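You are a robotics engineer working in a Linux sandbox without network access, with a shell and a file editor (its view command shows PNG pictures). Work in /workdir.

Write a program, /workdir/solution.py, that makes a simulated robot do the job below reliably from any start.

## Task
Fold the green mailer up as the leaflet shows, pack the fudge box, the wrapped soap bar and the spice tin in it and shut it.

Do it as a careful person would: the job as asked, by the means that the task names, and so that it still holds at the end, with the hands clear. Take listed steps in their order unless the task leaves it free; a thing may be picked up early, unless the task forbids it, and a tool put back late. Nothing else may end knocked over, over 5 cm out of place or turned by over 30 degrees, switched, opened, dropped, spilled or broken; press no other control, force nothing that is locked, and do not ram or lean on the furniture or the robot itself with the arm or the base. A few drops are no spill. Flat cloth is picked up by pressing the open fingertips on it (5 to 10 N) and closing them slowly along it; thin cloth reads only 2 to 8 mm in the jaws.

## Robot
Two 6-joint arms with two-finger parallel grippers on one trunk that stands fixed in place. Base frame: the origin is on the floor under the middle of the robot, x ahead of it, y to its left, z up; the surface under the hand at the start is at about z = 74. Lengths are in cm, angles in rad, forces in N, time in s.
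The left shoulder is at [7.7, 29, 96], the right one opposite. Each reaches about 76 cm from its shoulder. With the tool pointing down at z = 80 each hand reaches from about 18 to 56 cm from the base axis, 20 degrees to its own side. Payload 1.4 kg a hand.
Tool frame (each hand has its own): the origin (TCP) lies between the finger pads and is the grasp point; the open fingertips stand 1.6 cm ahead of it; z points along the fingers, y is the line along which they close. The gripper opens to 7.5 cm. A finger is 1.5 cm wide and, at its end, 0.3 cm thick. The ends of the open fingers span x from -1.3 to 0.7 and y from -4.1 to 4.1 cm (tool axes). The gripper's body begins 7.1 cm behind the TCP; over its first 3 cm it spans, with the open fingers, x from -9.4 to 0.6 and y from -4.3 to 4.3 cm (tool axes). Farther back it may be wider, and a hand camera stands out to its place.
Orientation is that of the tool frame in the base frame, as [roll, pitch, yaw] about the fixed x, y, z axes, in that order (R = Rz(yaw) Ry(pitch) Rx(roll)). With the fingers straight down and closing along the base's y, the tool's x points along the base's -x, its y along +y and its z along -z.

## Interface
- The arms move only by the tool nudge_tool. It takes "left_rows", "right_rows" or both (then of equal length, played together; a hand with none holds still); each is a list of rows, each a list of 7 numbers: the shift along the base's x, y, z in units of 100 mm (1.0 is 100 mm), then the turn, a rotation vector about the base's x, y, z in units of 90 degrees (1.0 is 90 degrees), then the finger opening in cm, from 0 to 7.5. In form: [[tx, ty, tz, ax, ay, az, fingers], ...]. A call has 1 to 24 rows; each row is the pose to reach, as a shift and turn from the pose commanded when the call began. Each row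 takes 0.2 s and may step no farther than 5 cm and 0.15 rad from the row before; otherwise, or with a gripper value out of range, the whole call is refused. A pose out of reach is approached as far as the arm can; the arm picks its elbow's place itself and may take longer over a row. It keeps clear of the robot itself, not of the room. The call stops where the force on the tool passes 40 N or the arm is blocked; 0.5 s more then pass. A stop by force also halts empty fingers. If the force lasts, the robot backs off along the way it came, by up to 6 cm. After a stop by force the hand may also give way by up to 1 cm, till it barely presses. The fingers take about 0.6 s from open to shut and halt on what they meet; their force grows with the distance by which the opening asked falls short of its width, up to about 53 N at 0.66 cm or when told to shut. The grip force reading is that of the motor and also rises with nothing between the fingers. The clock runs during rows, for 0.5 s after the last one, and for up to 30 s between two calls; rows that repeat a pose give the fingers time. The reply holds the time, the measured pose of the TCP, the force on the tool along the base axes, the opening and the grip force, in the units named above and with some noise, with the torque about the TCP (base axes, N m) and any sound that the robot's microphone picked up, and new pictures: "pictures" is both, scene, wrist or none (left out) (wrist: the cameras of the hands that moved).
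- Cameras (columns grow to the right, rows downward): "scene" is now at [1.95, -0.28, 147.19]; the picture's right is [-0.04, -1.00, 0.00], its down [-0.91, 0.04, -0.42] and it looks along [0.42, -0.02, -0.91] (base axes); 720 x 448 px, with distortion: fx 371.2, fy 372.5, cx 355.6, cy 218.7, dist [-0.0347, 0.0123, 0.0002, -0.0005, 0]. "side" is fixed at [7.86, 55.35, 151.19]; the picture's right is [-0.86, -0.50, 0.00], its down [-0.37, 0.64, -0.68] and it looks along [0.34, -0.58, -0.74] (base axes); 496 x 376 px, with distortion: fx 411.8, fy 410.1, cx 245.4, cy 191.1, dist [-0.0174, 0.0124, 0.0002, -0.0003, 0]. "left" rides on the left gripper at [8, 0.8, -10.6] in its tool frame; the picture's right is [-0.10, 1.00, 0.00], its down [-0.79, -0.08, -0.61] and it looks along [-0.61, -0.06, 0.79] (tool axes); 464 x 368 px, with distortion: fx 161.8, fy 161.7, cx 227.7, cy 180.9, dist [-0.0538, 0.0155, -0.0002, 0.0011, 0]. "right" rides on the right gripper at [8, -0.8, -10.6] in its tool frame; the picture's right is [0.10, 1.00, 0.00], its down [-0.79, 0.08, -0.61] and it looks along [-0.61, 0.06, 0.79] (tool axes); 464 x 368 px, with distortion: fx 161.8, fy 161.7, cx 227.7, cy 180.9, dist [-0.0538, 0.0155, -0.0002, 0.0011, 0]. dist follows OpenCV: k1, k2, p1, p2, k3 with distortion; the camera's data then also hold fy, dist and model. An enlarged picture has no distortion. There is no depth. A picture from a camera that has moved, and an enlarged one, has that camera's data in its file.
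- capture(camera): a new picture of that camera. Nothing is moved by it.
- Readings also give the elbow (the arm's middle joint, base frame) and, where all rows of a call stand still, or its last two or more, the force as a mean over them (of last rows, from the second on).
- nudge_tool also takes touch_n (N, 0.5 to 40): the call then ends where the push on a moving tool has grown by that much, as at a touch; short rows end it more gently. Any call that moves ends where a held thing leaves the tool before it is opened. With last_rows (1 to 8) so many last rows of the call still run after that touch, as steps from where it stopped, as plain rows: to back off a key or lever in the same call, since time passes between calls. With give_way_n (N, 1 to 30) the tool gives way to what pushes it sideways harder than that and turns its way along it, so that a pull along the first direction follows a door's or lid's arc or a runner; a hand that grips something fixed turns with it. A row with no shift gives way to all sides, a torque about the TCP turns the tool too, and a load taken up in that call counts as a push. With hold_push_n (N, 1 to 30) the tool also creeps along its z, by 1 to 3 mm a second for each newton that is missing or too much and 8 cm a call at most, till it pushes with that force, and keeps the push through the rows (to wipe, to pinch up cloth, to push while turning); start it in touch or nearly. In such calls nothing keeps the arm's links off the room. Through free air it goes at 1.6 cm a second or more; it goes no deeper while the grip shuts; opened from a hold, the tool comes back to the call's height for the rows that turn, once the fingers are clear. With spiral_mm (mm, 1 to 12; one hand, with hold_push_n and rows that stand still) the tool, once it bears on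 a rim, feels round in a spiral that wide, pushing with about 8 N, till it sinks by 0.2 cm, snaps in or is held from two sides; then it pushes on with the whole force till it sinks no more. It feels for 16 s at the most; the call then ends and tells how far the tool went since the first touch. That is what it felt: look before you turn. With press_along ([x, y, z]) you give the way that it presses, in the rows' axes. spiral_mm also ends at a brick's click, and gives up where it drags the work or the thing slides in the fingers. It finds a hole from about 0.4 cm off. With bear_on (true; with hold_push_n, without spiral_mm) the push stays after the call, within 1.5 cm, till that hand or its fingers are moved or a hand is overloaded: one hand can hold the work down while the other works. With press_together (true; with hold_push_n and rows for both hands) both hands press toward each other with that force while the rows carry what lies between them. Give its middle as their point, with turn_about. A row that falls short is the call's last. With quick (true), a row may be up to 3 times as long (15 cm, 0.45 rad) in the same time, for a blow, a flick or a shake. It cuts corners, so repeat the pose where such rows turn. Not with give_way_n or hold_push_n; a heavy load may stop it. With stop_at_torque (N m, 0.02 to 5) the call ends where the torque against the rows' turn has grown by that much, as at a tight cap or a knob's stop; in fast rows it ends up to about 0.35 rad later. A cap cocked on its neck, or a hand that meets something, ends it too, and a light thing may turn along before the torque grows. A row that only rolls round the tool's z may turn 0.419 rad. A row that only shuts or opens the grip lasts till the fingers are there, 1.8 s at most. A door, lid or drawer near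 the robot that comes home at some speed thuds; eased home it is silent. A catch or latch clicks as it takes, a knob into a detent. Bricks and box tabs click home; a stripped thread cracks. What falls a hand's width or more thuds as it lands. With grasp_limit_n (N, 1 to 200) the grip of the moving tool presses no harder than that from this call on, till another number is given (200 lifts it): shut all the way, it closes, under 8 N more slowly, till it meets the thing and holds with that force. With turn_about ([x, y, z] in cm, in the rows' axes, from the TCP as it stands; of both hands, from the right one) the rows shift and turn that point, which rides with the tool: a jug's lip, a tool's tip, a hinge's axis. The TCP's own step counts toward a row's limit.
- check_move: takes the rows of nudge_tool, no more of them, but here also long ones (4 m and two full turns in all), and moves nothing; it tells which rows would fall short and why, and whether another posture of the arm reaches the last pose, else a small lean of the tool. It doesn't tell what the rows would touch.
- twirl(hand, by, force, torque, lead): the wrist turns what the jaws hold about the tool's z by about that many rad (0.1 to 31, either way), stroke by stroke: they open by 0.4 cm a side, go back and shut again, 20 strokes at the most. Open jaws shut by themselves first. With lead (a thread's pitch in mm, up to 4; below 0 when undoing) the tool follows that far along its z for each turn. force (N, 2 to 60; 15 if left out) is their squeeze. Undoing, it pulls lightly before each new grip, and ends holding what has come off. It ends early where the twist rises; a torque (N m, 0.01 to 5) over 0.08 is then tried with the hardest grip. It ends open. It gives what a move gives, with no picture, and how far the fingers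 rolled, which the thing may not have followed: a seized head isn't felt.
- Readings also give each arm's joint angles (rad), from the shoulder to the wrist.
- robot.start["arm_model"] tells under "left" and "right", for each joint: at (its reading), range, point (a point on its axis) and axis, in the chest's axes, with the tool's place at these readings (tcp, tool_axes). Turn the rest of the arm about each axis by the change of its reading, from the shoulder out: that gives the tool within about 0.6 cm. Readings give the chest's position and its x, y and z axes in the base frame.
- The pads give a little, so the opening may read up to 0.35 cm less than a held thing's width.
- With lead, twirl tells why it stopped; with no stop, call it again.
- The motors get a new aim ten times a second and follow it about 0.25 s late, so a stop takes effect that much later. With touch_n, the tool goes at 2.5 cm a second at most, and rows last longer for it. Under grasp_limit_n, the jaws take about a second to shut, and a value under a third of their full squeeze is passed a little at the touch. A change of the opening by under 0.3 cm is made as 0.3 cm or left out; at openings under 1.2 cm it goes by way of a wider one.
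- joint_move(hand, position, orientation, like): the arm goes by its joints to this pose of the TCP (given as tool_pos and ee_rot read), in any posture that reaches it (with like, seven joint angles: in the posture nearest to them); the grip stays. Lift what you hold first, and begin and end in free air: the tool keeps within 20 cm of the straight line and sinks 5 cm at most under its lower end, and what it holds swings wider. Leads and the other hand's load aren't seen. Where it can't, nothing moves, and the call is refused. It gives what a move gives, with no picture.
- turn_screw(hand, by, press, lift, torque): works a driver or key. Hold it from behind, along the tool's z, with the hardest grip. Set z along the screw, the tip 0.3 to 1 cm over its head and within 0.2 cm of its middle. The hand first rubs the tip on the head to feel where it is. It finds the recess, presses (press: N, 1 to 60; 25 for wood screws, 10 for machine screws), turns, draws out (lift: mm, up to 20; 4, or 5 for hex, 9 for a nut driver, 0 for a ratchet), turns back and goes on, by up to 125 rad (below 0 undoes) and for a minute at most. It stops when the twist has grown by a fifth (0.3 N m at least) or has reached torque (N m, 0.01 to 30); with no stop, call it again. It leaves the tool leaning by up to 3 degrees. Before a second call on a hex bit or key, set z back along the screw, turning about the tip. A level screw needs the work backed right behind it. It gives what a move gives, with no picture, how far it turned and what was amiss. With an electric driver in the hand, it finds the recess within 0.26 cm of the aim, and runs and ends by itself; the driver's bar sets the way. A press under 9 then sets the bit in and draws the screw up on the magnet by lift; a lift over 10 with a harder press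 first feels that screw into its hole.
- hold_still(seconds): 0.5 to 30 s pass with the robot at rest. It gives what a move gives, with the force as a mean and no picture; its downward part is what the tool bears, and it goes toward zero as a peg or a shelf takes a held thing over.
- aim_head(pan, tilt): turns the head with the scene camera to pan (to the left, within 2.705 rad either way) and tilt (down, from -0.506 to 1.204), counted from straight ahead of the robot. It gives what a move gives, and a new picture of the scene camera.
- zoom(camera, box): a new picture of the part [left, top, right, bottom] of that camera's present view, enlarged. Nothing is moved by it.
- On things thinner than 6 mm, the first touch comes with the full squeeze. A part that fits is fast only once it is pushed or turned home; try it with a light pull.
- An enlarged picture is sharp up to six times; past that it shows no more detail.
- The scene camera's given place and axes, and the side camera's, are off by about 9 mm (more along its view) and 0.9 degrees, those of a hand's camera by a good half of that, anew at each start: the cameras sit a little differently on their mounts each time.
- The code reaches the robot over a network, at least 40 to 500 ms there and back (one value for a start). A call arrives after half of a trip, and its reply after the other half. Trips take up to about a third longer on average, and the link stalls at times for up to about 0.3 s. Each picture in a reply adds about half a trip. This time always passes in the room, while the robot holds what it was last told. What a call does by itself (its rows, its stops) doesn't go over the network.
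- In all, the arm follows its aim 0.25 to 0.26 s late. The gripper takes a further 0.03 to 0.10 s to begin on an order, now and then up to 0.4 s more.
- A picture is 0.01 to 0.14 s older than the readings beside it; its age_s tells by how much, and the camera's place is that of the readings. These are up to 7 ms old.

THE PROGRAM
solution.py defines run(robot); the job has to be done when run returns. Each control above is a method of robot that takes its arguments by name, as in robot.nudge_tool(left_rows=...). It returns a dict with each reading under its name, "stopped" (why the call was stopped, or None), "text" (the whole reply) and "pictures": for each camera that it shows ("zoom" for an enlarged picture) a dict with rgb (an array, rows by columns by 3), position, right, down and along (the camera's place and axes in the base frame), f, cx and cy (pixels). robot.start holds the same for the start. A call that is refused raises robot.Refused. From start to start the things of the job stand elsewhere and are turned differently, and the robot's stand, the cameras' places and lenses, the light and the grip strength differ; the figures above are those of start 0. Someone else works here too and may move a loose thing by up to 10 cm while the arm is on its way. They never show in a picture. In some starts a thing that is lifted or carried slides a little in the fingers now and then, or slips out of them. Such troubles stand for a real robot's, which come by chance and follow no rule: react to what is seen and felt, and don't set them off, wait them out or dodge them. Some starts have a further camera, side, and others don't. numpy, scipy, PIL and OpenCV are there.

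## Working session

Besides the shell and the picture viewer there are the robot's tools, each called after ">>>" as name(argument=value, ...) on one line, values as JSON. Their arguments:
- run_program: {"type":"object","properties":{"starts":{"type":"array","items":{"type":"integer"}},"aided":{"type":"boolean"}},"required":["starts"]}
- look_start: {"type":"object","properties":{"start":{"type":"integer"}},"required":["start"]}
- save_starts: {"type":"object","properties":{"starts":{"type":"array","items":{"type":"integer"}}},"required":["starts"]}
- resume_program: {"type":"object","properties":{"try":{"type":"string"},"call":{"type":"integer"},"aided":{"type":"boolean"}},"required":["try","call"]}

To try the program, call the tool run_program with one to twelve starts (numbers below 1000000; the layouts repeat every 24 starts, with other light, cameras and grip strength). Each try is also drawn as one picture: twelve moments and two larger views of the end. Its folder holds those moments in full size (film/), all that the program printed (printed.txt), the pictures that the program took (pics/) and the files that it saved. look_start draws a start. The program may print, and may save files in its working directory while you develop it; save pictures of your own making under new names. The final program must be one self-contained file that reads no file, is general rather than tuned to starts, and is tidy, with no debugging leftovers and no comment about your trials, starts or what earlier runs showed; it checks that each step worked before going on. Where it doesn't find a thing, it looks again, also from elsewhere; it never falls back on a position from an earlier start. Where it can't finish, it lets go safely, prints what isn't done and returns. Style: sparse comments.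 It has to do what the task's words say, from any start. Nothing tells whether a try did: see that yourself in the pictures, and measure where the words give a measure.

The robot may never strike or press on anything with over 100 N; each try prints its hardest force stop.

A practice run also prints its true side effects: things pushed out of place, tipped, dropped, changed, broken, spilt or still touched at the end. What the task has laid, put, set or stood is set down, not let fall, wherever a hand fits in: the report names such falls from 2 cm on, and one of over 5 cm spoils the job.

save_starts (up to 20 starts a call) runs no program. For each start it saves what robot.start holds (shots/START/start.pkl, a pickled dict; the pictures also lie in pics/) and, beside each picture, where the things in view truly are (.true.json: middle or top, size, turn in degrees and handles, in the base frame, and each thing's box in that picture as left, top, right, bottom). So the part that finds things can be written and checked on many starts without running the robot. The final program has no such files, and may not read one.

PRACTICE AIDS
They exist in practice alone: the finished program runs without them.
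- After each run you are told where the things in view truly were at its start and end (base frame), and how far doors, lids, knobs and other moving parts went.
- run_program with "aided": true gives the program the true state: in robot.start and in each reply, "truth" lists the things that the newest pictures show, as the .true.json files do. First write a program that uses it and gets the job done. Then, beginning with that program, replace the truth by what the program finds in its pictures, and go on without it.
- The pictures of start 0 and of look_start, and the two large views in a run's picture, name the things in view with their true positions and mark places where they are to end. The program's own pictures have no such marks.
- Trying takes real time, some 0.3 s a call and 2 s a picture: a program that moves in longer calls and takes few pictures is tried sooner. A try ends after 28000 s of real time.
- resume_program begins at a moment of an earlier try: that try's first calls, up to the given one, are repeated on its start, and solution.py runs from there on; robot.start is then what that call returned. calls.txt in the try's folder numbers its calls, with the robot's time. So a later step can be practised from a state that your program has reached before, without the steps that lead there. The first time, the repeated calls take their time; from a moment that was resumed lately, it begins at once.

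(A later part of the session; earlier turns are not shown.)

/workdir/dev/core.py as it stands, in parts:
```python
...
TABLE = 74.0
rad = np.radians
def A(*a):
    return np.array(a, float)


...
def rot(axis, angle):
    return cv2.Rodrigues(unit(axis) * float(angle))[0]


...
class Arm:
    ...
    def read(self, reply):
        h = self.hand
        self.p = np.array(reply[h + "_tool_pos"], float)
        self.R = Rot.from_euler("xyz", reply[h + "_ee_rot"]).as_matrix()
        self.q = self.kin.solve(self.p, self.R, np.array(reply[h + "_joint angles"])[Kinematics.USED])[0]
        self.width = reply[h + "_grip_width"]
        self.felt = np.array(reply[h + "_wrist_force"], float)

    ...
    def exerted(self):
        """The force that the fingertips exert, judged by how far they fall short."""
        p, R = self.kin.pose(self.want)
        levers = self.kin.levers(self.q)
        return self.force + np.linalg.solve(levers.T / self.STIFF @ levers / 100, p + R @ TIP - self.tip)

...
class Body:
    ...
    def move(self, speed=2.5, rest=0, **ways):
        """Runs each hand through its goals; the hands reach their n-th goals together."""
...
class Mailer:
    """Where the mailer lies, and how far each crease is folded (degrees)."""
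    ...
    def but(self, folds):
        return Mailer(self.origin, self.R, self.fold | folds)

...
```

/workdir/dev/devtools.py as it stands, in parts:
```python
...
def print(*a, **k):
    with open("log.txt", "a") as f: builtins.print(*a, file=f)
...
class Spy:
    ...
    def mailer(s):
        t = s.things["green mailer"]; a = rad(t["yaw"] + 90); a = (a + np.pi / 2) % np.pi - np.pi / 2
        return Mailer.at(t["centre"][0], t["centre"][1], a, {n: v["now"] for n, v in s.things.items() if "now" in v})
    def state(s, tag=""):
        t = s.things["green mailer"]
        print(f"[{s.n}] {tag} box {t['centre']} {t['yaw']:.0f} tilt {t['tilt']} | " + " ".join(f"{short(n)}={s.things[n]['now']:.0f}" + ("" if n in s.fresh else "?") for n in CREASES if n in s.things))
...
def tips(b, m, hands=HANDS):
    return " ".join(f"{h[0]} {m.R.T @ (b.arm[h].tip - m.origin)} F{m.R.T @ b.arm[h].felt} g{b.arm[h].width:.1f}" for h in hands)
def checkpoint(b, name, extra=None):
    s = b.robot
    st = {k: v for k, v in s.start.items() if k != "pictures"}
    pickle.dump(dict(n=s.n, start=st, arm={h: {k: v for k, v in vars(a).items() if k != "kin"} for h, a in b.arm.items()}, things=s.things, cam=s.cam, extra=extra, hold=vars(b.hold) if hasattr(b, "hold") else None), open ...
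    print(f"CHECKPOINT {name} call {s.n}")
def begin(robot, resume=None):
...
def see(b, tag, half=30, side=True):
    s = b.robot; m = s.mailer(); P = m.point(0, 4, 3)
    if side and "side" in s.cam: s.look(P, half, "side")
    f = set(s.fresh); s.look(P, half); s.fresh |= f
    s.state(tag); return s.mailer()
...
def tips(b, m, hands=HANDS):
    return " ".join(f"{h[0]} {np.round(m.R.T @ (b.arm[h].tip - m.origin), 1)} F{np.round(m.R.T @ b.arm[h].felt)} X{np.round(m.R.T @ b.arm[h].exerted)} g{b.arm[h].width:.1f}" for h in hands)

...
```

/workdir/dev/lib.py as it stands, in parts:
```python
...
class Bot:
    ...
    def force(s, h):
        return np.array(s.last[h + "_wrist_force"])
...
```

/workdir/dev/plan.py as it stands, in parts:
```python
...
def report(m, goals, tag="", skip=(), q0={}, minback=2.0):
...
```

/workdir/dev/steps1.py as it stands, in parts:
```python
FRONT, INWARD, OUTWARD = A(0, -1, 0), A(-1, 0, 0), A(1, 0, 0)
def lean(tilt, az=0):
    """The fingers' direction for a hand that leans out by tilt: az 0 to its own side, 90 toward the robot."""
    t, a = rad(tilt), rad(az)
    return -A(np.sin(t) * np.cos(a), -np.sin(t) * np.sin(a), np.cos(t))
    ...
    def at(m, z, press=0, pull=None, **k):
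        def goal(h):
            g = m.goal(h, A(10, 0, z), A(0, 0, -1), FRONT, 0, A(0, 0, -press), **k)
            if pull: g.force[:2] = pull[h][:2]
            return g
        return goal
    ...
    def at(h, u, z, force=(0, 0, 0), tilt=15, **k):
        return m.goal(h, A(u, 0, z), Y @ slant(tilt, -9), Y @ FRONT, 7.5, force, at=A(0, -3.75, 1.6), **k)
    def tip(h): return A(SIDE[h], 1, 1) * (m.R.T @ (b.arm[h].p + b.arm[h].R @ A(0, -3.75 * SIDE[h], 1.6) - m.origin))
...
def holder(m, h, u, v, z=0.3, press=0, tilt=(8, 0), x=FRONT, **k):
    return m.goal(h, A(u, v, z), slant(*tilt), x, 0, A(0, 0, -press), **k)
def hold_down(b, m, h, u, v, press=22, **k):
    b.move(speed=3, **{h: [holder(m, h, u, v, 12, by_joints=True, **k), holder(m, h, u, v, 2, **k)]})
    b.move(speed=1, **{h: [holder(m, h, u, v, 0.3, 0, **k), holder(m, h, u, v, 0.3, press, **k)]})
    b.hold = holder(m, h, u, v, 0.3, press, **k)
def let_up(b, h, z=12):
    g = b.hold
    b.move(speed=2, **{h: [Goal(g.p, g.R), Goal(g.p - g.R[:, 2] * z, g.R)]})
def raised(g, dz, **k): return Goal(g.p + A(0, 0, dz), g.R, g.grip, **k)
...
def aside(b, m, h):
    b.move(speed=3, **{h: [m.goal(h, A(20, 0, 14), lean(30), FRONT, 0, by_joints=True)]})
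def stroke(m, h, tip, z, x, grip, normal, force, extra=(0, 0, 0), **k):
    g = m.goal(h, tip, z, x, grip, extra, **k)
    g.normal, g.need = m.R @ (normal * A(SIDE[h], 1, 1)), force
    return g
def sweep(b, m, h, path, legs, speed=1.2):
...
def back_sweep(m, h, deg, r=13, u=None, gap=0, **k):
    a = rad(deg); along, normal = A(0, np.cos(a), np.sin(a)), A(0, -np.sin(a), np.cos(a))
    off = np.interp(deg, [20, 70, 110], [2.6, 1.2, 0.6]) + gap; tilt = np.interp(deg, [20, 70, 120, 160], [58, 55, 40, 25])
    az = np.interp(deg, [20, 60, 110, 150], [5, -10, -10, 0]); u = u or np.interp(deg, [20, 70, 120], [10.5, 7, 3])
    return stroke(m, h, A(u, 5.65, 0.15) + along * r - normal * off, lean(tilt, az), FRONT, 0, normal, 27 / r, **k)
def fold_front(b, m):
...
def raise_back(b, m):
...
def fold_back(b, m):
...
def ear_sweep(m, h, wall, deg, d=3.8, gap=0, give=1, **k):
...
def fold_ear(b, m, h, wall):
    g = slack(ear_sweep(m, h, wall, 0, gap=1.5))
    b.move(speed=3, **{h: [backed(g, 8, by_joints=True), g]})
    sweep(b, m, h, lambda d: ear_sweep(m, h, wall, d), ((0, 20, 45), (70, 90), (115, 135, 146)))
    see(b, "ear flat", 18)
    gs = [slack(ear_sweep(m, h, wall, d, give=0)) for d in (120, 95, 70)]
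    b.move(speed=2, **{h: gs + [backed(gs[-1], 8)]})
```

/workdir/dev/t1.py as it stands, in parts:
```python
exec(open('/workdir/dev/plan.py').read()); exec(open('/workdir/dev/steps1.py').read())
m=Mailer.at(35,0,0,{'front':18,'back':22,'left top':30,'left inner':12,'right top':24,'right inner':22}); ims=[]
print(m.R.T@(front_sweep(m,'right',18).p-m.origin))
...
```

```bash
cd /workdir && cat dev/l.sh dev/plan.py dev/t3.py dev/rect.py dev/mont.py; ls runs | tail -5; ls runs/033_start7; tail -30 runs/033_start7/log.txt
```

```text
#!/bin/bash
# l.sh [n]: log of the newest run(s)
for d in $(ls -d /workdir/runs/* | tail -${1:-1}); do echo "== $d"; cut -c1-${2:-200} $d/log.txt | sed 's/\. / /g; s/\.]/]/g; s/  */ /g; s/=-0/=0/g; s/ [A-Za-z]*=0?\?\( \|$\)/ /g; s/ [A-Za-z]*=0?\?\( \|$\)/ /g; s/ [A-Za-z]*=0?\?\( \|$\)/ /g'; tail -3 $d/printed.txt; done
import pickle, sys
exec(open('/workdir/dev/core.py').read())
np.set_printoptions(precision=2, suppress=True, linewidth=200)
S0 = pickle.load(open('/workdir/shots/0/start.pkl', 'rb'))
KIN = {h: Kinematics(S0["arm_model"][h], np.array(S0["chest position"])) for h in HANDS}
PROF = np.array([(1.6, -0.7, 0.3), (0.7, -1.35, 0.42), (-1.2, -2.9, 0.75), (-3.5, -5.0, 1.4), (-5, -6.8, 2.1), (-6.5, -9.4, 2.7)])
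def cloud(g, hand):
    """points, radii, distance behind the tip"""
    P = []
    for z in np.r_[1.6, 1.1, np.arange(0.5, -6.6, -0.7)]:
        x0 = np.interp(-z, -PROF[:, 0], PROF[:, 1]); t = np.interp(-z, -PROF[:, 0], PROF[:, 2])
        for x in np.linspace(x0, 0.6, int((0.6 - x0) / 0.9) + 2):
            for s in (-1, 1):
                P += [(x, s * (g / 2 + t), z, 0)] + ([(x, s * g / 2, z, 0)] if g > 0.5 or x in (x0, 0.6) else [])
    w = max(5, g / 2 + 2.7)
    for x in np.linspace(-9.6, 0.8, 9):
        for y in np.linspace(-w, w, 8):
            for z in (-7.1, -8.5, -10): P.append((x, y, z, 0))
    for z in np.arange(-11, -18, -2.): P.append((-4.4, 0, z, 3.2))
    for x in np.arange(-1, 8, 1.): P.append((x, 0, -12.8, 0.7))
    P.append((8.7, -0.8 * SIDE[hand], -11.7, 2.2))
    return np.array(P)
_C = {}
def hand_cloud(hand, p, R, g, q=None):
    c = _C.get((g, hand))
    if c is None: c = _C[(g, hand)] = cloud(g, hand)
    P = c[:, :3] @ R.T + p; r = c[:, 3]; back = 1.6 - c[:, 2]
    if q is not None:
        pts = KIN[hand].chain(q)[2]
        ex = [(pts[5] + R[:, 2] * -3.6, 4.2), (pts[3] + (pts[5] - pts[3]) * 0.35, 4.5), (pts[3], 4.5)] + [(pts[2] + (pts[3] - pts[2]) * s, 4) for s in (0, .2, .4, .6, .8)]
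        P = np.vstack([P, [e[0] for e in ex]]); r = np.r_[r, [e[1] for e in ex]]; back = np.r_[back, [25] * len(ex)]
    return P, r, back
def panel_dist(P, name, placed):
    """distance to the card, and signed height over its plane"""
    R, t = placed[name]; L = (P - t) @ R; poly = np.array([p for p in PANELS[name][3] if not (name == "front" and abs(p[0]) < 2)])
    e = np.roll(poly, -1, 0) - poly; d = L[:, None, :2] - poly
    s = np.clip((d * e).sum(2) / (e * e).sum(1), 0, 1); dd = np.linalg.norm(d - s[..., None] * e, axis=2).min(1)
    inside = (e[:, 0] * d[..., 1] - e[:, 1] * d[..., 0] >= 0).all(1)
    return np.hypot(np.where(inside, 0, dd), L[:, 2]) - 0.15, L[:, 2], inside
def margin(hand, q):
    K = KIN[hand]; m = np.minimum(q - K.range[:, 0], K.range[:, 1] - q); m[2] = min(m[2], q[2] - 0.45)
    return m
def report(m, goals, tag="", skip=(), q0={}, minback=2.0):
    placed = m.placed(); out = tag; C = {}
    for h, g in goals.items():
        q, e = KIN[h].solve(g.p, g.R, q0.get(h, KIN[h].at))
        if e > 0.05: q, e = KIN[h].solve(g.p, g.R, KIN[h].at)
        q0[h] = q
        P, r, back = C[h] = hand_cloud(h, g.p, g.R, g.grip or 0, q)
        sel = back > minback; mm = margin(h, q)
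        d = sorted(((panel_dist(P[sel], n, placed)[0] - r[sel]).min(), n) for n in PANELS if n not in skip)
        low = back > 6; keep = (back > 6) & (P[:, 2] - r < 93) & (np.arange(len(P)) < len(P) - 5)
        out += f" | {h[0]} ik{e:.1f} j{mm.argmin()}:{mm.min():.2f} tab{(P[low, 2] - r[low]).min() - 74:.1f} x{(P[keep, 0] - r[keep]).min() if keep.any() else 99:.0f}..{(P[:, 0] + r).max():.0f} " + ",".join(f"{n}:{v:.1f}" for v, n in d[:2])
    if len(C) == 2:
        (P, r, _), (Q, s, _) = C.values()
        out += f" | hands {(np.linalg.norm(P[:, None] - Q, axis=2) - r[:, None] - s).min():.1f}"
    print(out)
def draw(m, goals, eye=(1, 0.0, -1), size=420, scale=7.5):
    F = frame(eye, [0, -1, 0] if abs(unit(eye)[1]) < 0.9 else [1, 0, 0]); F = np.stack([F[:, 0], np.cross(F[:, 2], F[:, 0]), F[:, 2]], 1)
    if F[2, 1] > 0: F = F * A(-1, -1, 1)
    c = m.point(0, 2, 7); im = np.full((size, size, 3), 235, np.uint8); items = []
    pr = lambda P: (P - c) @ F
    for n, (R, t) in m.placed().items():
        Q = pr(np.c_[PANELS[n][3], np.zeros(len(PANELS[n][3]))] @ R.T + t); items.append((Q[:, 2].mean(), 'p', Q, abs(R[:, 2] @ unit([.3, .5, 1]))))
    for h, g in goals.items():
        P, r, _ = hand_cloud(h, g.p, g.R, g.grip or 0, KIN[h].solve(g.p, g.R, KIN[h].at)[0])
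        items += [(q[2], 's', q, (rr, h)) for q, rr in zip(pr(P), r)]
    for _, k, Q, a in sorted(items, key=lambda i: -i[0]):
        if k == 'p':
            pp = (Q[:, :2] * scale + size / 2).astype(np.int32); cv2.fillPoly(im, [pp], (60, int(110 + 100 * a), 60)); cv2.polylines(im, [pp], True, (0, 0, 0))
        else: cv2.circle(im, tuple((Q[:2] * scale + size / 2).astype(int)), max(1, int(a[0] * scale)), (200, 60, 0) if a[1] == 'left' else (0, 60, 200), 1)
    return im
exec(open('/workdir/dev/plan.py').read()); exec(open('/workdir/dev/steps1.py').read())
m=Mailer.at(33,0,0,{'front':18,'back':20,'left inner':40,'right inner':40})
for d in (10,18,27,38,50,62,72,85,120,140):
    k=m.but({'front':d}); g={'left':holder(k,'left',4,1.2,tilt=(18,0)),'right':front_sweep(k,'right',d)}
    report(k,g,f'F{d}')
for x,p,l,sl,be in ((37.5,-58,-1,50,-12),(35.5,-42,-1,50,-12),(28,52,-.8,65,12),(30,0,0,55,12)):
    k=pitched(Mailer.at(x,0),p,l); report(k,{h:wall_grip(k,h,4.2,0,sl,be) for h in HANDS},f'P{p}')
m=m.but({'front':75})
for d in (22,40,70,100):
    k=m.but({'back':d}); g={'left':holder(k,'left',5.5,-2.5,tilt=(5,3),x=OUTWARD),'right':back_sweep(k,'right',d,u=7)}
    report(k,g,f'B{d}')
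import numpy as np, cv2, json
def loadcam(fn):
    c=json.load(open(fn[:-4]+'.json'))
    for k in ('position','right','down','along'): c[k]=np.array(c[k],float)
    c['rgb']=cv2.imread(fn)[:,:,::-1].copy(); return c
def proj(c,P):
    d=P-c['position']; z=d@c['along']; x=d@c['right']/z; y=d@c['down']/z
    if c.get('dist') is not None:
        k1,k2,p1,p2,k3=c['dist']; r=x*x+y*y; s=1+k1*r+k2*r*r+k3*r**3
        x,y=x*s+2*p1*x*y+p2*(r+2*x*x), y*s+p1*(r+2*y*y)+2*p2*x*y
    return np.stack([c['cx']+c['f']*x,c['cy']+c.get('fy',c['f'])*y],-1)
def rect(c,O,eu,ev,ur,vr,s):
    u=np.arange(ur[0],ur[1],1/s); v=np.arange(vr[1],vr[0],-1/s)
    P=np.array(O)+u[None,:,None]*np.array(eu)+v[:,None,None]*np.array(ev)
    m=proj(c,P).astype(np.float32)
    return cv2.remap(c['rgb'],m[...,0],m[...,1],cv2.INTER_CUBIC)
import sys
from PIL import Image, ImageDraw
# usage: mont.py out cols width gain files...
out, cols, W, gain = sys.argv[1], int(sys.argv[2]), int(sys.argv[3]), float(sys.argv[4])
fs = sys.argv[5:]
ims = [Image.open(f).convert('RGB') for f in fs]
ims = [m.resize((W, int(m.size[1] * W / m.size[0])), Image.LANCZOS) for m in ims]
H = max(m.size[1] for m in ims)
o = Image.new('RGB', (cols * W, H * ((len(ims) + cols - 1) // cols)))
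for i, m in enumerate(ims):
    m = m.point(lambda v: int(255 * (v / 255) ** (1 / gain)))
    ImageDraw.Draw(m).text((3, 3), fs[i].split('/')[-1][:-4], fill=(255, 255, 0))
    o.paste(m, ((i % cols) * W, (i // cols) * H))
o.save(out)
029_start7
030_start7
031_start7
032_start7
033_start7
calls.txt
ck_front.pkl
film
film.png
log.pkl
log.txt
pics
printed.txt
solution.py
[38] held box [35.7, -0.7, 74.1] -90 tilt 0 | front=16 back=14 lid=1? LO=0 LT=2 LI=38 LFE=0 LBE=0 LW=0? RO=-0 RT=2 RI=42 RFE=0? RBE=0 RW=0?
(15.6, 27, 38) gain 1.0 l [-4.3  0.6 -0.7] F[ 1.  2. 28.] X[ -1.  -3. -24.] g0.0 r [ 5.2 -6.8  3.5] F[ 0. -7. -2.] X[-0.  7.  0.] g7.5
[40]  box [35.7, -0.7, 74.1] -90 tilt 0 | front=31 back=14 lid=0? LO=0 LT=2 LI=38 LFE=0 LBE=0 LW=0? RO=-0 RT=2 RI=42 RFE=0 RBE=0? RW=0?
(50, 62) gain 1.2 l [-4.3  0.7 -0.7] F[ 1.  1. 29.] X[ -1.  -2. -24.] g0.0 r [ 5.1 -5.5  5.1] F[ 0. -6. -1.] X[-1.  6. -0.] g6.7
[41]  box [35.8, -0.7, 74.1] -90 tilt 0 | front=54 back=14 lid=0? LO=0 LT=2 LI=38 LFE=0 LBE=0 LW=0? RO=-0 RT=2 RI=42 RFE=0 RBE=0? RW=0?
(72, 85) gain 1.2 l [-4.3  0.6 -0.7] F[-1.  3. 28.] X[ -1.  -3. -24.] g0.0 r [ 5.1 -3.5  5.8] F[ 1. -6. -2.] X[-1.  6. -2.] g5.1
[42]  box [35.8, -0.7, 74.1] -90 tilt 0 | front=85 back=14 lid=0? LO=0 LT=2 LI=38 LFE=0 LBE=0 LW=0? RO=-0 RT=2 RI=42 RFE=0 RBE=0? RW=0?
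(100, 115) gain 0.8 l [-4.3  0.6 -0.7] F[-0.  2. 30.] X[ -1.  -3. -24.] g0.0 r [ 5.1 -0.9  5. ] F[ 1. -6.  2.] X[ 0.  4. -1.] g4.1
[43]  box [35.8, -0.7, 74.1] -90 tilt 0 | front=122 back=14 lid=0? LO=0 LT=2 LI=38? LFE=0 LBE=0 LW=0? RO=-0 RT=2 RI=42 RFE=0 RBE=0 RW=0?
(130, 142) gain 1.4 l [-4.3  0.8 -0.7] F[ 0.  0. 29.] X[ -1.  -1. -23.] g0.0 r [4.9 0.  4. ] F[ 2. -4.  7.] X[-1.  4. -7.] g4.0
[44]  box [35.8, -0.7, 74.1] -90 tilt 0 | front=138 back=14 lid=0? LO=0 LT=2 LI=38? LFE=-5 LBE=0 LW=0? RO=-0 RT=2 RI=42 RFE=-5 RBE=0 RW=0?
[46] front flat box [35.8, -0.7, 74.1] -90 tilt 0 | front=138 back=14 lid=0? LO=0 LT=2 LI=38? LFE=-7 LBE=0 LW=0? RO=-0 RT=2 RI=42 RFE=-7 RBE=0 RW=0?
[51] front box [36.0, -0.6, 76.0] -90 tilt 15 | front=74 back=14 lid=0? LO=-3 LT=2 LI=38 LFE=-1 LBE=0 LW=1? RO=-3 RT=2 RI=42 RFE=-1 RBE=0? RW=0?
[59] shoved box [31.1, 0.6, 75.9] -90 tilt 14 | front=73 back=13 lid=0? LO=-3 LT=1 LI=38? LFE=-1 LBE=0 LW=1? RO=-3 RT=2 RI=41 RFE=-1 RBE=0 RW=0?
CHECKPOINT front call 59
[62] held box [30.8, 0.6, 74.1] -90 tilt 0 | front=73 back=13 lid=0? LO=0 LT=1 LI=37 LFE=-1 LBE=0 LW=1? RO=-0 RT=2 RI=41 RFE=-1? RBE=0 RW=0?
  >>[64] stopped in row 4 (right hand): the force on the tool passed its limit at 40 N (the readings are from after the stop); the commanded pose is now the measured one
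[66] ABORT box [30.8, 0.6, 74.1] -90 tilt 0 | front=73 back=13 lid=-0 flap=1 LO=-0 LT=1 LI=37 LFE=-1 LBE=0 LW=1? RO=-0? RT=2? RI=41? RFE=-1? RBE=0 RW=0
```

View /workdir/start0/pics/000_scene.png

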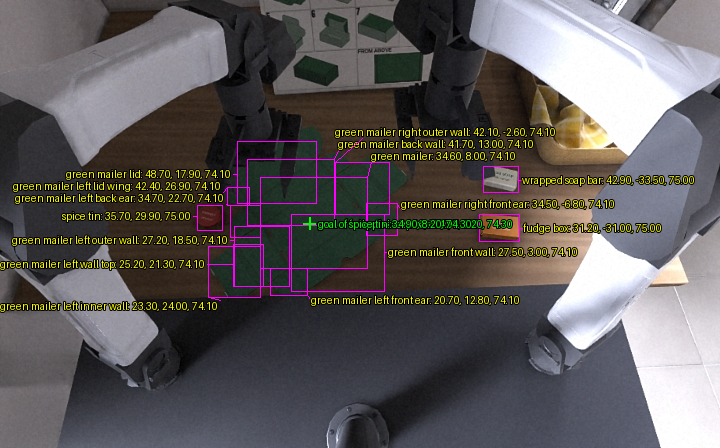

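```bash
cd /workdir && ls runs/033_start7/pics | tail -8; python3 dev/mont.py pics/m.png 2 640 1.5 $(ls runs/033_start7/pics/*.png | tail -4)
```

```text
079_zoom.json
079_zoom.png
083_zoom.json
083_zoom.png
087_zoom.json
087_zoom.png
088_zoom.json
088_zoom.png
```

View /workdir/pics/m.png

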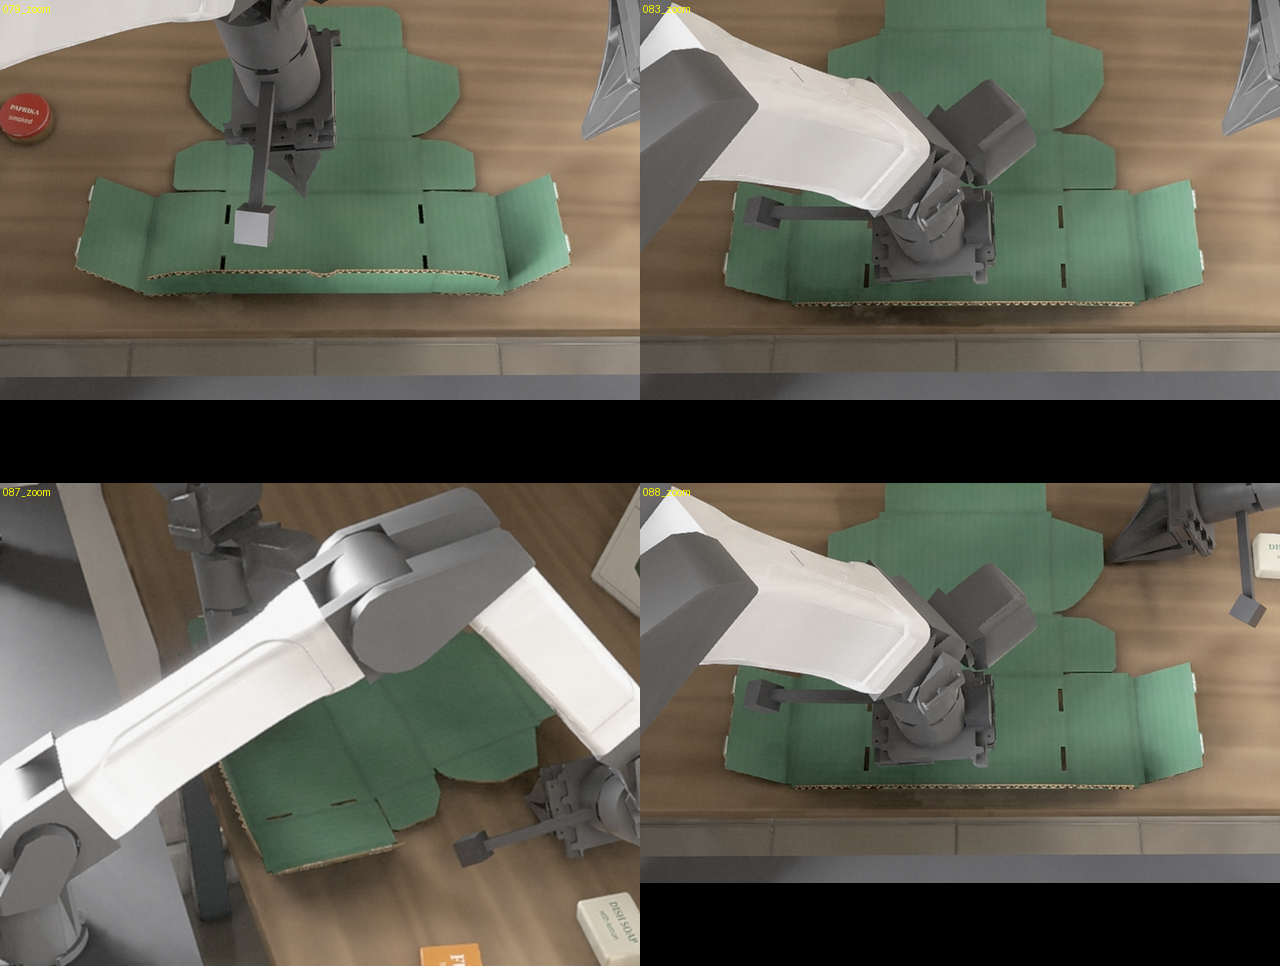

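```bash
cd /workdir && python3 - <<'E'
import re
s=open('dev/steps1.py').read()
s=s.replace("""    return stroke(m, h, A(u, 5.65, 0.15) + along * r - normal * off, lean(tilt, az), FRONT, 0, normal, 27 / r, **k)""",
"""    tip = A(u, 5.65, 0.15) + along * r - normal * off; tip[2] = max(tip[2], 1.5)
    return stroke(m, h, tip, lean(tilt, az), FRONT, 0, normal, 27 / r, **k)""")
open('dev/steps1.py','w').write(s)
E
cat > dev/exp07.py <<'E'

def run(robot):
    b, s, _ = begin(robot, ("033_start7", "front"))
    m = s.mailer()
    raise_back(b, m); m = see(b, "stage1"); checkpoint(b, "stage1")
    fold_back(b, m); m = see(b, "back"); checkpoint(b, "back")
    aside(b, m, "right")
    hold_down(b, m, "left", 4, -2, 18, tilt=(16, 10)); m = see(b, "held"); checkpoint(b, "held")
    fold_ear(b, m, "right", "back"); m = see(b, "ear", 18)
    fold_ear(b, m, "right", "front"); m = see(b, "ears", 18); checkpoint(b, "ears")
E
cat dev/core.py dev/devtools.py dev/steps1.py dev/exp07.py > solution.py
```

```text
(no output)
```

>>> resume_program(try="033_start7", call=59, aided=true)

```text
start 7: the program crashed; ended at 183 s after 32 calls; force stops 0; side effects: gift box is still touched; picture: runs/034_start7/film.png
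truly, at the start (base frame, cm): green mailer middle [36.7, -3.3, 74.1], turned -53.0 degrees; fudge box middle [35.0, -34.4, 75.0], turned -104.0 degrees; green mailer inside top [37.0, -3.1, 74.3], turned -53.0 degrees; wrapped soap bar middle [49.4, -33.0, 75.0], turned -94.0 degrees; spice tin middle [44.8, 30.7, 75.0], turned -104.0 degrees; green mailer right front ear middle [37.0, -18.1, 74.1], turned to -0.0 degrees (shut 90.0, open 0.0); green mailer front wall middle [29.7, -8.5, 74.1], turned to 0.0 degrees (shut 90.0, open 0.0); green mailer right outer wall middle [44.4, -13.7, 74.1], turned to -0.0 degrees (shut 90.0, open 0.0); green mailer right wall top middle [46.4, -16.4, 74.1], turned to 0.0 degrees (shut 90.0, open 0.0); green mailer left outer wall middle [28.9, 7.0, 74.1], turned to -0.0 degrees (shut 90.0, open 0.0); green mailer left wall top middle [26.9, 9.7, 74.1], turned to 0.0 degrees (shut 90.0, open 0.0); green mailer right inner wall middle [48.4, -19.1, 74.1], turned to 0.0 degrees (shut 90.0, open 0.0); green mailer left front ear middle [22.6, 1.2, 74.1], turned to -0.0 degrees (shut 90.0, open 0.0); green mailer left inner wall middle [24.9, 12.4, 74.1], turned to 0.0 degrees (shut 90.0, open 0.0); green mailer left back ear middle [36.3, 11.4, 74.1], turned to 0.0 degrees (shut 90.0, open 0.0); green mailer back wall middle [43.6, 1.9, 74.1], turned to -0.0 degrees (shut 90.0, open 0.0)
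truly, at the end (base frame, cm): green mailer middle [31.6, 1.2, 74.2], turned -85.0 degrees; fudge box middle [35.0, -34.4, 75.0], turned -104.0 degrees; green mailer inside top [32.0, 1.3, 74.3], turned -85.0 degrees; wrapped soap bar middle [49.4, -33.0, 75.0], turned -94.0 degrees; spice tin middle [44.8, 30.7, 75.0], turned -104.0 degrees; green mailer front wall middle [25.1, 0.6, 77.1], turned to 72.9 degrees (shut 90.0, open 0.0); green mailer left front ear middle [24.0, 12.6, 76.9], turned to -0.8 degrees (shut 90.0, open 0.0); green mailer left outer wall middle [30.4, 14.1, 74.1], turned to 0.1 degrees (shut 90.0, open 0.0); green mailer back wall middle [38.1, 1.8, 77.1], turned to 72.0 degrees (shut 90.0, open 0.0); green mailer left back ear middle [37.1, 13.7, 76.9], turned to -0.8 degrees (shut 90.0, open 0.0); green mailer left wall top middle [30.1, 17.4, 74.2], turned to 1.8 degrees (shut 90.0, open 0.0); green mailer right inner wall middle [33.3, -17.6, 76.1], turned to 39.9 degrees (shut 90.0, open 0.0); green mailer right lid wing middle [40.4, -8.8, 85.6], turned to 19.4 degrees (shut 90.0, open 0.0); green mailer left inner wall middle [29.9, 20.1, 76.1], turned to 37.4 degrees (shut 90.0, open 0.0); green mailer lid middle [40.2, 2.0, 85.4], turned to 6.8 degrees (shut 90.0, open 0.0); green mailer right wall top middle [33.0, -15.0, 74.2], turned to 0.8 degrees (shut 90.0, open 0.0)
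truly, parts that move: green mailer right front ear turns from 90 (shut) to 0 (open) degrees: -0 at the start, -6.7 to 0.1 on the way, -0.8 at the end; green mailer front wall turns from 90 (shut) to 0 (open) degrees: 0 at the start, 0 to 138.2 on the way, 72.9 at the end; green mailer right outer wall turns from 90 (shut) to 0 (open) degrees: -0 at the start, -4.1 to -0 on the way, -1.4 at the end; green mailer right wall top turns from 90 (shut) to 0 (open) degrees: 0 at the start, 0 to 1.9 on the way, 0.8 at the end; green mailer left outer wall turns from 90 (shut) to 0 (open) degrees: -0 at the start, -3.8 to 0.1 on the way, 0.1 at the end; green mailer left wall top turns from 90 (shut) to 0 (open) degrees: 0 at the start, 0 to 2.8 on the way, 1.8 at the end; green mailer right inner wall turns from 90 (shut) to 0 (open) degrees: 0 at the start, 0 to 41.8 on the way, 39.9 at the end; green mailer left front ear turns from 90 (shut) to 0 (open) degrees: -0 at the start, -6.7 to 0.1 on the way, -0.8 at the end
Traceback (most recent call last):
  File "solution.py", line 602, in run
    hold_down(b, m, "left", 4, -2, 18, tilt=(16, 10)); m = see(b, "held"); checkpoint(b, "held")
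    ~~~~~~~~~^^^^^^^^^^^^^^^^^^^^^^^^^^^^^^^^^^^^^^^^
  File "solution.py", line 501, in hold_down
    b.move(speed=1, **{h: [holder(m, h, u, v, 0.3, 0, **k), holder(m, h, u, v, 0.3, press, **k)]})
    ~~~~~~^^^^^^^^^^^^^^^^^^^^^^^^^^^^^^^^^^^^^^^^^^^^^^^^^^^^^^^^^^^^^^^^^^^^^^^^^^^^^^^^^^^^^^^^
  File "solution.py", line 195, in move
    return self.send({h: r + r[-1:] * rest for h, r in rows.items()}, **options)
           ~~~~~~~~~^^^^^^^^^^^^^^^^^^^^^^^^^^^^^^^^^^^^^^^^^^^^^^^^^^^^^^^^^^^^
  File "solution.py", line 421, in _strict
    see(b, "ABORT"); raise RuntimeError("stopped")
                     ^^^^^^^^^^^^^^^^^^^^^^^^^^^^^
RuntimeError: stopped
```

```bash
cd /workdir && dev/l.sh 1 220
```

```text
== /workdir/runs/034_start7
[62] held box [30.8, 0.6, 74.1] -90 tilt 0 | front=73 back=13 LT=1 LI=37 LFE=-1 LW=1? RT=2 RI=41 RFE=-1? 
(35, 50) gain 1.4 l [-5.8 -2.1 0.3] F[ 1 -1 26] X[ 0 1 -22] g0.0 r [ 8.1 15.2 7.6] F[ 4 2 -4] X[-2 -1 3] g0.0
[65] box [31.6, 1.1, 74.1] -85 tilt 0 | front=73 back=39 lid=4 flap=1 LT=1 LI=37 LFE=-1 LW=1? RT=2? RI=41? RFE=-1? RW=42
(65, 80) gain 1.1 l [-5.9 -1.9 0.3] F[-0 -2 26] X[ 1 1 -22] g0.0 r [ 7.5 8.7 12.1] F[3 4 0] X[-3 -2 1] g0.0
[66] box [31.7, 1.2, 74.1] -85 tilt 0 | front=73 back=84 lid=5 flap=1 LT=1 LI=37 LFE=-1 LW=1? RT=2? RI=41? RFE=-1? RW=21
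(92, 102) gain 1.8 l [-5.9 -1.9 0.3] F[ 1 -1 27] X[ 1 1 -22] g0.0 r [ 7.7 6.4 12.1] F[ 3 10 -0] X[-3 -7 1] g0.0
[67] box [31.7, 1.2, 74.1] -85 tilt 0 | front=73 back=97 lid=-1 flap=-5 LT=1 LI=37? LFE=-1 LW=1 RT=2? RI=41? RFE=-1? RW=21
[72] stage1 box [31.6, 1.2, 74.4] -85 tilt 0 | front=73 back=43 lid=1? flap=-5? LO=-2 LT=1 LI=37 LFE=-1 LW=1? RO=-2 RT=2 RI=40 RFE=-1 RW=20?
CHECKPOINT stage1 call 72
[75] held box [31.6, 1.2, 74.3] -85 tilt 0 | front=73 back=43 lid=1 flap=-5? LO=-1 LT=2 LI=37 LFE=-1 LW=1 RO=-2 RT=2 RI=40 RFE=-1 RW=20?
(np.float64(47.83935146978661), 75, 90) gain 0.8 l [-15.9 -1.5 -0.4] F[ 0 -2 20] X[ -2 2 -16] g0.0 r [ 5.5 6 12.7] F[ 1 4 -1] X[ 0 -1 1] g0.0
[77] box [31.6, 1.2, 74.3] -85 tilt 0 | front=73 back=90 lid=4 flap=-1 LT=3 LI=37 LFE=-1 LBE=-1 LW=1 RO=-2? RT=2? RI=40? RFE=-1? RW=20
(105, 120) gain 0.8 l [-15.9 -1.5 -0.4] F[-1 -0 21] X[ -3 2 -16] g0.0 r [ 3.3 -0.4 10.5] F[-1 2 -0] X[-0 -1 0] g0.0
[78] box [31.6, 1.2, 74.2] -85 tilt 0 | front=73 back=122 lid=5 flap=-1 LT=3 LI=37 LFE=-1 LBE=-1 LW=1 RO=-2? RT=2? RI=40? RFE=-1? RW=20
(135, 147) gain 1.4 l [-15.9 -1.5 -0.4] F[ 1 -1 20] X[ -3 1 -16] g0.0 r [ 3.3 -2.9 6.3] F[2 0 6] X[-2 -0 -5] g0.0
[79] box [31.6, 1.2, 74.2] -85 tilt 0 | front=73 back=139 lid=20 flap=-1 LT=3 LI=37 LFE=-1 LBE=-4 LW=1 RO=-2? RT=2? RI=40? RFE=-1? RW=20
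[81] back flat box [31.6, 1.2, 74.2] -85 tilt 0 | front=73 back=140 lid=20 flap=-1 LT=3 LI=37 LFE=-1 LBE=-6 LW=1 RO=-2? RT=2? RI=40? RFE=-1? RW=20
[86] back box [31.6, 1.2, 74.3] -85 tilt 0 | front=73 back=72 lid=7 flap=-1? LO=-1 LT=2 LI=37 LFE=-1 LBE=-1 LW=1 RO=-1? RT=1 RI=40 RFE=-1 RBE=-1 RW=19
CHECKPOINT back call 86
 >>[89] left hand out of reach, approached as far as the arm can: row 3 (row 3: the arm would meet the robot's body; short by 1.2 cm and 0.035 rad)
[91] ABORT box [31.6, 1.2, 74.2] -85 tilt 0 | front=73 back=72 lid=7 flap=-1? LT=2 LI=37 LFE=-1 LBE=-1 LW=1? RO=-1? RT=1 RI=40 RFE=-1? RBE=-1? RW=19
    see(b, "ABORT"); raise RuntimeError("stopped")
                     ^^^^^^^^^^^^^^^^^^^^^^^^^^^^^
RuntimeError: stopped
```

```bash
cd /workdir && python3 dev/mont.py pics/m.png 2 640 1.5 $(ls runs/034_start7/pics/*.png | tail -6 | head -4)
```

```text
(no output)
```

View /workdir/pics/m.png

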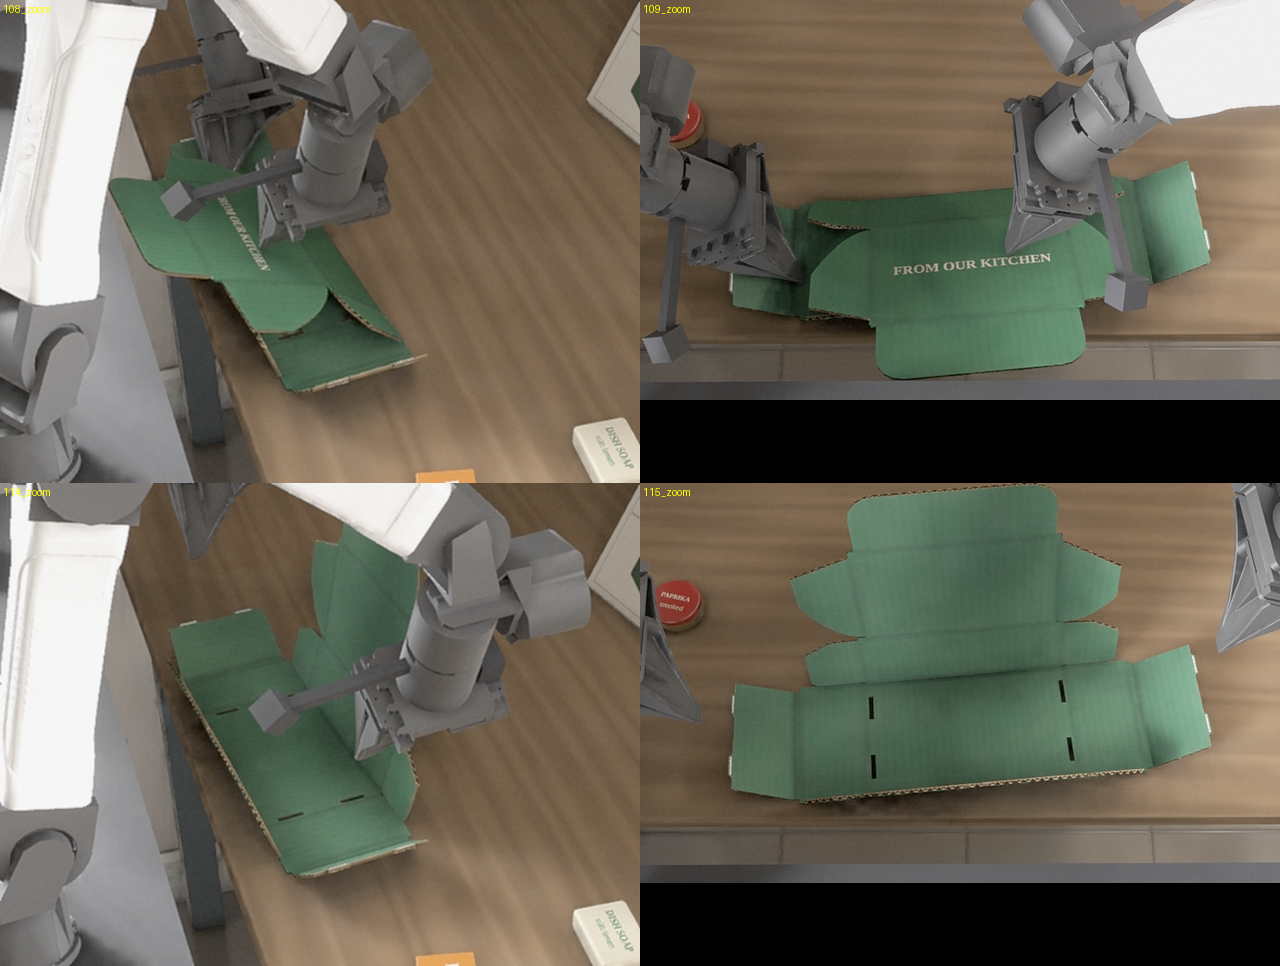

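```bash
cd /workdir && cat >> dev/steps1.py <<'E'
INBOX = dict(tilt=(18, 3), x=OUTWARD)
def shove(b, m, to, u=5, **k):
    hold_down(b, m, "left", u, -0.5, 6, **k)
    for s in (0.35, 0.7, 1, 1):
        b.hold = g = holder(Mailer(m.origin + (to - m.origin) * s, m.R), "left", u, -0.5, press=6, **k); g.force[:2] = b.arm["left"].exerted[:2]
        b.move(speed=1.5, left=[g])
def uz(deg): return A(np.cos(rad(deg)), 0, np.sin(rad(deg)))
def tilted(out, front):
    R = rot([0, 1, 0], rad(out)) @ rot([1, 0, 0], rad(front))
    return R @ A(0, 0, -1), R @ FRONT
def side_sweep(m, h, deg, bend=72, d=3, gap=0, grip=0, **k):
    normal = uz(deg + bend + 90)
    tip = A(9.8, -0.5, 0.15) + uz(deg) * 6.13 + uz(deg + bend / 2) * 0.64 + uz(deg + bend) * d - normal * 0.5 + OUTWARD * gap
    return stroke(m, h, tip, *tilted(np.interp(deg, [0, 30, 90], [55, 50, 15]), np.interp(deg, [0, 60], [10, 25])), grip, normal, 3 * (gap == 0), at=A(0, -grip / 2, 1.6), **k)
def straddle(m, h, u, z, grip, out=0, force=(0, 0, 0), **k):
    return m.goal(h, A(u, -0.5, z), *tilted(out, 25), grip, force, at=A(0, -grip / 2, 1.6), **k)
def fold_side(b, m, h):
    bend = m.fold[h + " inner"] + m.fold[h + " top"]
    g = side_sweep(m, h, 0, bend, gap=4.5)
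    b.move(speed=3, **{h: [raised(g, 7, by_joints=True), g]})
    def path(d): return side_sweep(m, h, d, np.interp(d, [0, 15], [bend + 10, 72]))
    sweep(b, m, h, path, ((0, 15, 30), (45, 60), (75, 90)))
    see(b, "outer up", 18); checkpoint(b, "outer")
    for goals in ([straddle(m, h, 6.5, 7.3, 5, 15, (0, 0, -3))], [straddle(m, h, 6.5, 6, 4.5, 10, (0, 0, -4))], [straddle(m, h, 6.6, 4.5, 4.2, 5, (0, 0, -5))],
                  [straddle(m, h, 7, 3, 3.5, 0, (0, 0, -4))], [straddle(m, h, 7.8, 2, 2.5, 0, (0, 0, -2))], [straddle(m, h, 8.9, 2, 0.5, 0, (0, 0, -2))] * 2):
        b.move(speed=1, **{h: goals}); print(tips(b, m)); b.robot.state()
    see(b, "pinched", 18)
    b.move(speed=1, **{h: [straddle(m, h, 8.2, 2, 2.5), straddle(m, h, 8.2, 10, 2.5)]})
E
cat > dev/t3.py <<'E'
exec(open('/workdir/dev/plan.py').read()); exec(open('/workdir/dev/steps1.py').read())
m=Mailer.at(36,0,0,{'front':73,'back':72,'lid':7,'left inner':40,'right inner':40})
H=lambda k:holder(k,'left',5,-0.5,**INBOX)
k=Mailer.at(31,0,0,m.fold); report(k,{'left':H(k)},'H')
for w in ('back','front'):
  for d in (0,45,90,120,146):
    k=m.but({f'right {w} ear':d}); report(k,{'left':H(k),'right':ear_sweep(k,'right',w,d,give=0)},f'{w}{d}')
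  m=m.but({f'right {w} ear':75})
for d in (0,30,60,90):
    k=m.but({'right outer':d,'right inner':72}); report(k,{'left':H(k),'right':side_sweep(k,'right',d)},f'S{d}')
m=m.but({'right outer':90,'right top':90,'right inner':0,'back':88,'front':88,'right front ear':90,'right back ear':90})
for a,g in ((0,(6.5,6,4.5,10)),(55,(7,3,3.5)),(90,(8.9,2,.5))):
    k=m.but({'right inner':a}); report(k,{'left':H(k),'right':straddle(k,'right',*g)},f'P{a}')
E
python3 dev/t3.py
```

```text
H | l ik0.0 j2:0.90 tab6.4 x24..35 base:2.2,front:2.3
back0 | l ik0.0 j2:1.08 tab6.4 x29..40 base:2.2,front:2.3 | r ik0.0 j4:0.81 tab5.2 x32..53 right back ear:-0.1,right wing:1.3 | hands 14.1
back45 | l ik0.0 j2:1.08 tab6.4 x29..40 base:2.2,front:2.3 | r ik0.0 j2:0.93 tab6.5 x27..48 right back ear:0.3,right wing:0.6 | hands 12.3
back90 | l ik0.0 j2:1.08 tab6.4 x29..40 base:2.2,front:2.3 | r ik0.0 j2:0.55 tab6.5 x22..43 right back ear:1.1,right wing:2.5 | hands 8.3
back120 | l ik0.0 j2:1.08 tab6.4 x29..40 base:2.2,front:2.3 | r ik0.0 j2:0.59 tab6.4 x22..43 right back ear:1.7,right wing:2.1 | hands 6.3
back146 | l ik0.0 j2:1.08 tab6.4 x29..40 base:2.2,front:2.3 | r ik0.0 j2:0.65 tab6.1 x23..44 right wing:1.1,right back ear:1.3 | hands 4.9
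front0 | l ik0.0 j2:1.08 tab6.4 x29..40 base:2.2,front:2.3 | r ik0.0 j2:0.52 tab7.7 x20..37 right front ear:-0.1,front:3.2 | hands 9.2
front45 | l ik0.0 j2:1.08 tab6.4 x29..40 base:2.2,front:2.3 | r ik0.0 j2:0.63 tab7.9 x20..41 right front ear:0.1,right inner:3.6 | hands 10.0
front90 | l ik0.0 j2:1.08 tab6.4 x29..40 base:2.2,front:2.3 | r ik0.0 j2:0.75 tab8.3 x20..41 right front ear:0.8,right back ear:2.4 | hands 7.9
front120 | l ik0.0 j2:1.08 tab6.4 x29..40 base:2.2,front:2.3 | r ik0.0 j2:0.77 tab8.3 x20..41 right front ear:0.6,right back ear:2.1 | hands 6.0
front146 | l ik0.0 j2:1.08 tab6.4 x29..40 base:2.2,front:2.3 | r ik0.0 j2:0.76 tab8.0 x19..40 right front ear:0.4,front:2.0 | hands 4.5
S0 | l ik0.0 j2:1.08 tab6.4 x29..40 base:2.2,front:2.3 | r ik0.0 j4:0.57 tab4.0 x22..43 right inner:1.0,right top:5.1 | hands 17.8
S30 | l ik0.0 j2:1.08 tab6.4 x29..40 base:2.2,front:2.3 | r ik0.0 j2:0.60 tab8.2 x21..42 right inner:1.7,right top:4.4 | hands 14.0
S60 | l ik0.0 j2:1.08 tab6.4 x29..40 base:2.2,front:2.3 | r ik0.0 j2:0.57 tab12.3 x20..41 right inner:1.9,right top:3.8 | hands 9.6
S90 | l ik0.0 j2:1.08 tab6.4 x29..40 base:2.2,front:2.3 | r ik0.0 j2:0.83 tab13.3 x20..41 right inner:2.1,right top:3.4 | hands 4.3
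P0 | l ik0.0 j2:1.08 tab6.4 x29..40 lid:1.2,left wing:1.3 | r ik0.0 j2:0.93 tab11.4 x20..41 flap:0.1,lid:0.2 | hands 0.1
P55 | l ik0.0 j2:1.08 tab6.4 x29..40 lid:1.2,left wing:1.3 | r ik0.0 j2:1.01 tab8.8 x20..41 right inner:0.3,lid:0.4 | hands 0.1
P90 | l ik0.0 j2:1.08 tab6.4 x29..40 lid:1.2,left wing:1.3 | r ik0.0 j2:0.89 tab7.8 x20..41 right top:-0.1,right outer:-0.1 | hands 2.2
```

```bash
cd /workdir && sed -i 's/^INBOX = .*/INBOX = dict(tilt=(15, 27)); NEAR = dict(tilt=(18, 3), x=OUTWARD)/; s/return m.goal(h, A(u, -0.5, z), \*tilted(out, 25)/return m.goal(h, A(u, -0.7, z), *tilted(out, 29)/; s/np.interp(deg, \[0, 60\], \[10, 25\])), grip/np.interp(deg, [0, 60], [10, 27])), grip/' dev/steps1.py && sed -i "s/k=Mailer.at(31,0,0,m.fold); report(k,{'left':H(k)},'H')//" dev/t3.py && python3 dev/t3.py | tail -9
cat > dev/exp07.py <<'E'

def run(robot):
    b, s, _ = begin(robot, ("034_start7", "back"))
    m = s.mailer()
    shove(b, m, A(37, 0, TABLE), **NEAR); let_up(b, "left"); m = see(b, "shoved", side=False)
    hold_down(b, m, "left", 5, -0.5, 18, **INBOX); m = see(b, "held"); checkpoint(b, "held")
    fold_ear(b, m, "right", "back"); m = see(b, "ear", 18)
    fold_ear(b, m, "right", "front"); m = see(b, "ears", 18); checkpoint(b, "ears")
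    fold_side(b, m, "right"); m = see(b, "side", 18); checkpoint(b, "side")
E
cat dev/core.py dev/devtools.py dev/steps1.py dev/exp07.py > solution.py
```

```text
front120 | l ik0.0 j2:0.77 tab5.3 x20..40 base:1.7,left front ear:2.2 | r ik0.0 j2:0.77 tab8.3 x20..41 right front ear:0.6,right back ear:2.1 | hands 10.0
front146 | l ik0.0 j2:0.77 tab5.3 x20..40 base:1.7,left front ear:2.2 | r ik0.0 j2:0.76 tab8.0 x19..40 right front ear:0.4,front:2.0 | hands 8.6
S0 | l ik0.0 j2:0.77 tab5.3 x20..40 base:1.7,left front ear:2.2 | r ik0.0 j4:0.57 tab4.0 x22..43 right inner:1.0,right top:5.1 | hands 20.8
S30 | l ik0.0 j2:0.77 tab5.3 x20..40 base:1.7,left front ear:2.2 | r ik0.0 j2:0.58 tab8.1 x21..42 right inner:1.7,right top:4.3 | hands 17.5
S60 | l ik0.0 j2:0.77 tab5.3 x20..40 base:1.7,left front ear:2.2 | r ik0.0 j2:0.54 tab12.2 x20..40 right inner:1.8,right top:3.8 | hands 13.3
S90 | l ik0.0 j2:0.77 tab5.3 x20..40 base:1.7,left front ear:2.2 | r ik0.0 j2:0.79 tab13.1 x20..40 right inner:2.0,right top:3.4 | hands 8.1
P0 | l ik0.0 j2:0.77 tab5.3 x20..40 left front ear:0.7,lid:0.8 | r ik0.0 j2:0.87 tab11.1 x19..40 flap:1.0,lid:1.2 | hands 4.0
P55 | l ik0.0 j2:0.77 tab5.3 x20..40 left front ear:0.7,lid:0.8 | r ik0.0 j2:0.94 tab8.2 x19..40 right inner:0.3,right top:0.9 | hands 2.7
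P90 | l ik0.0 j2:0.77 tab5.3 x20..40 left front ear:0.7,lid:0.8 | r ik0.0 j2:0.81 tab7.2 x19..40 right outer:-0.1,right front ear:-0.1 | hands 5.8
```

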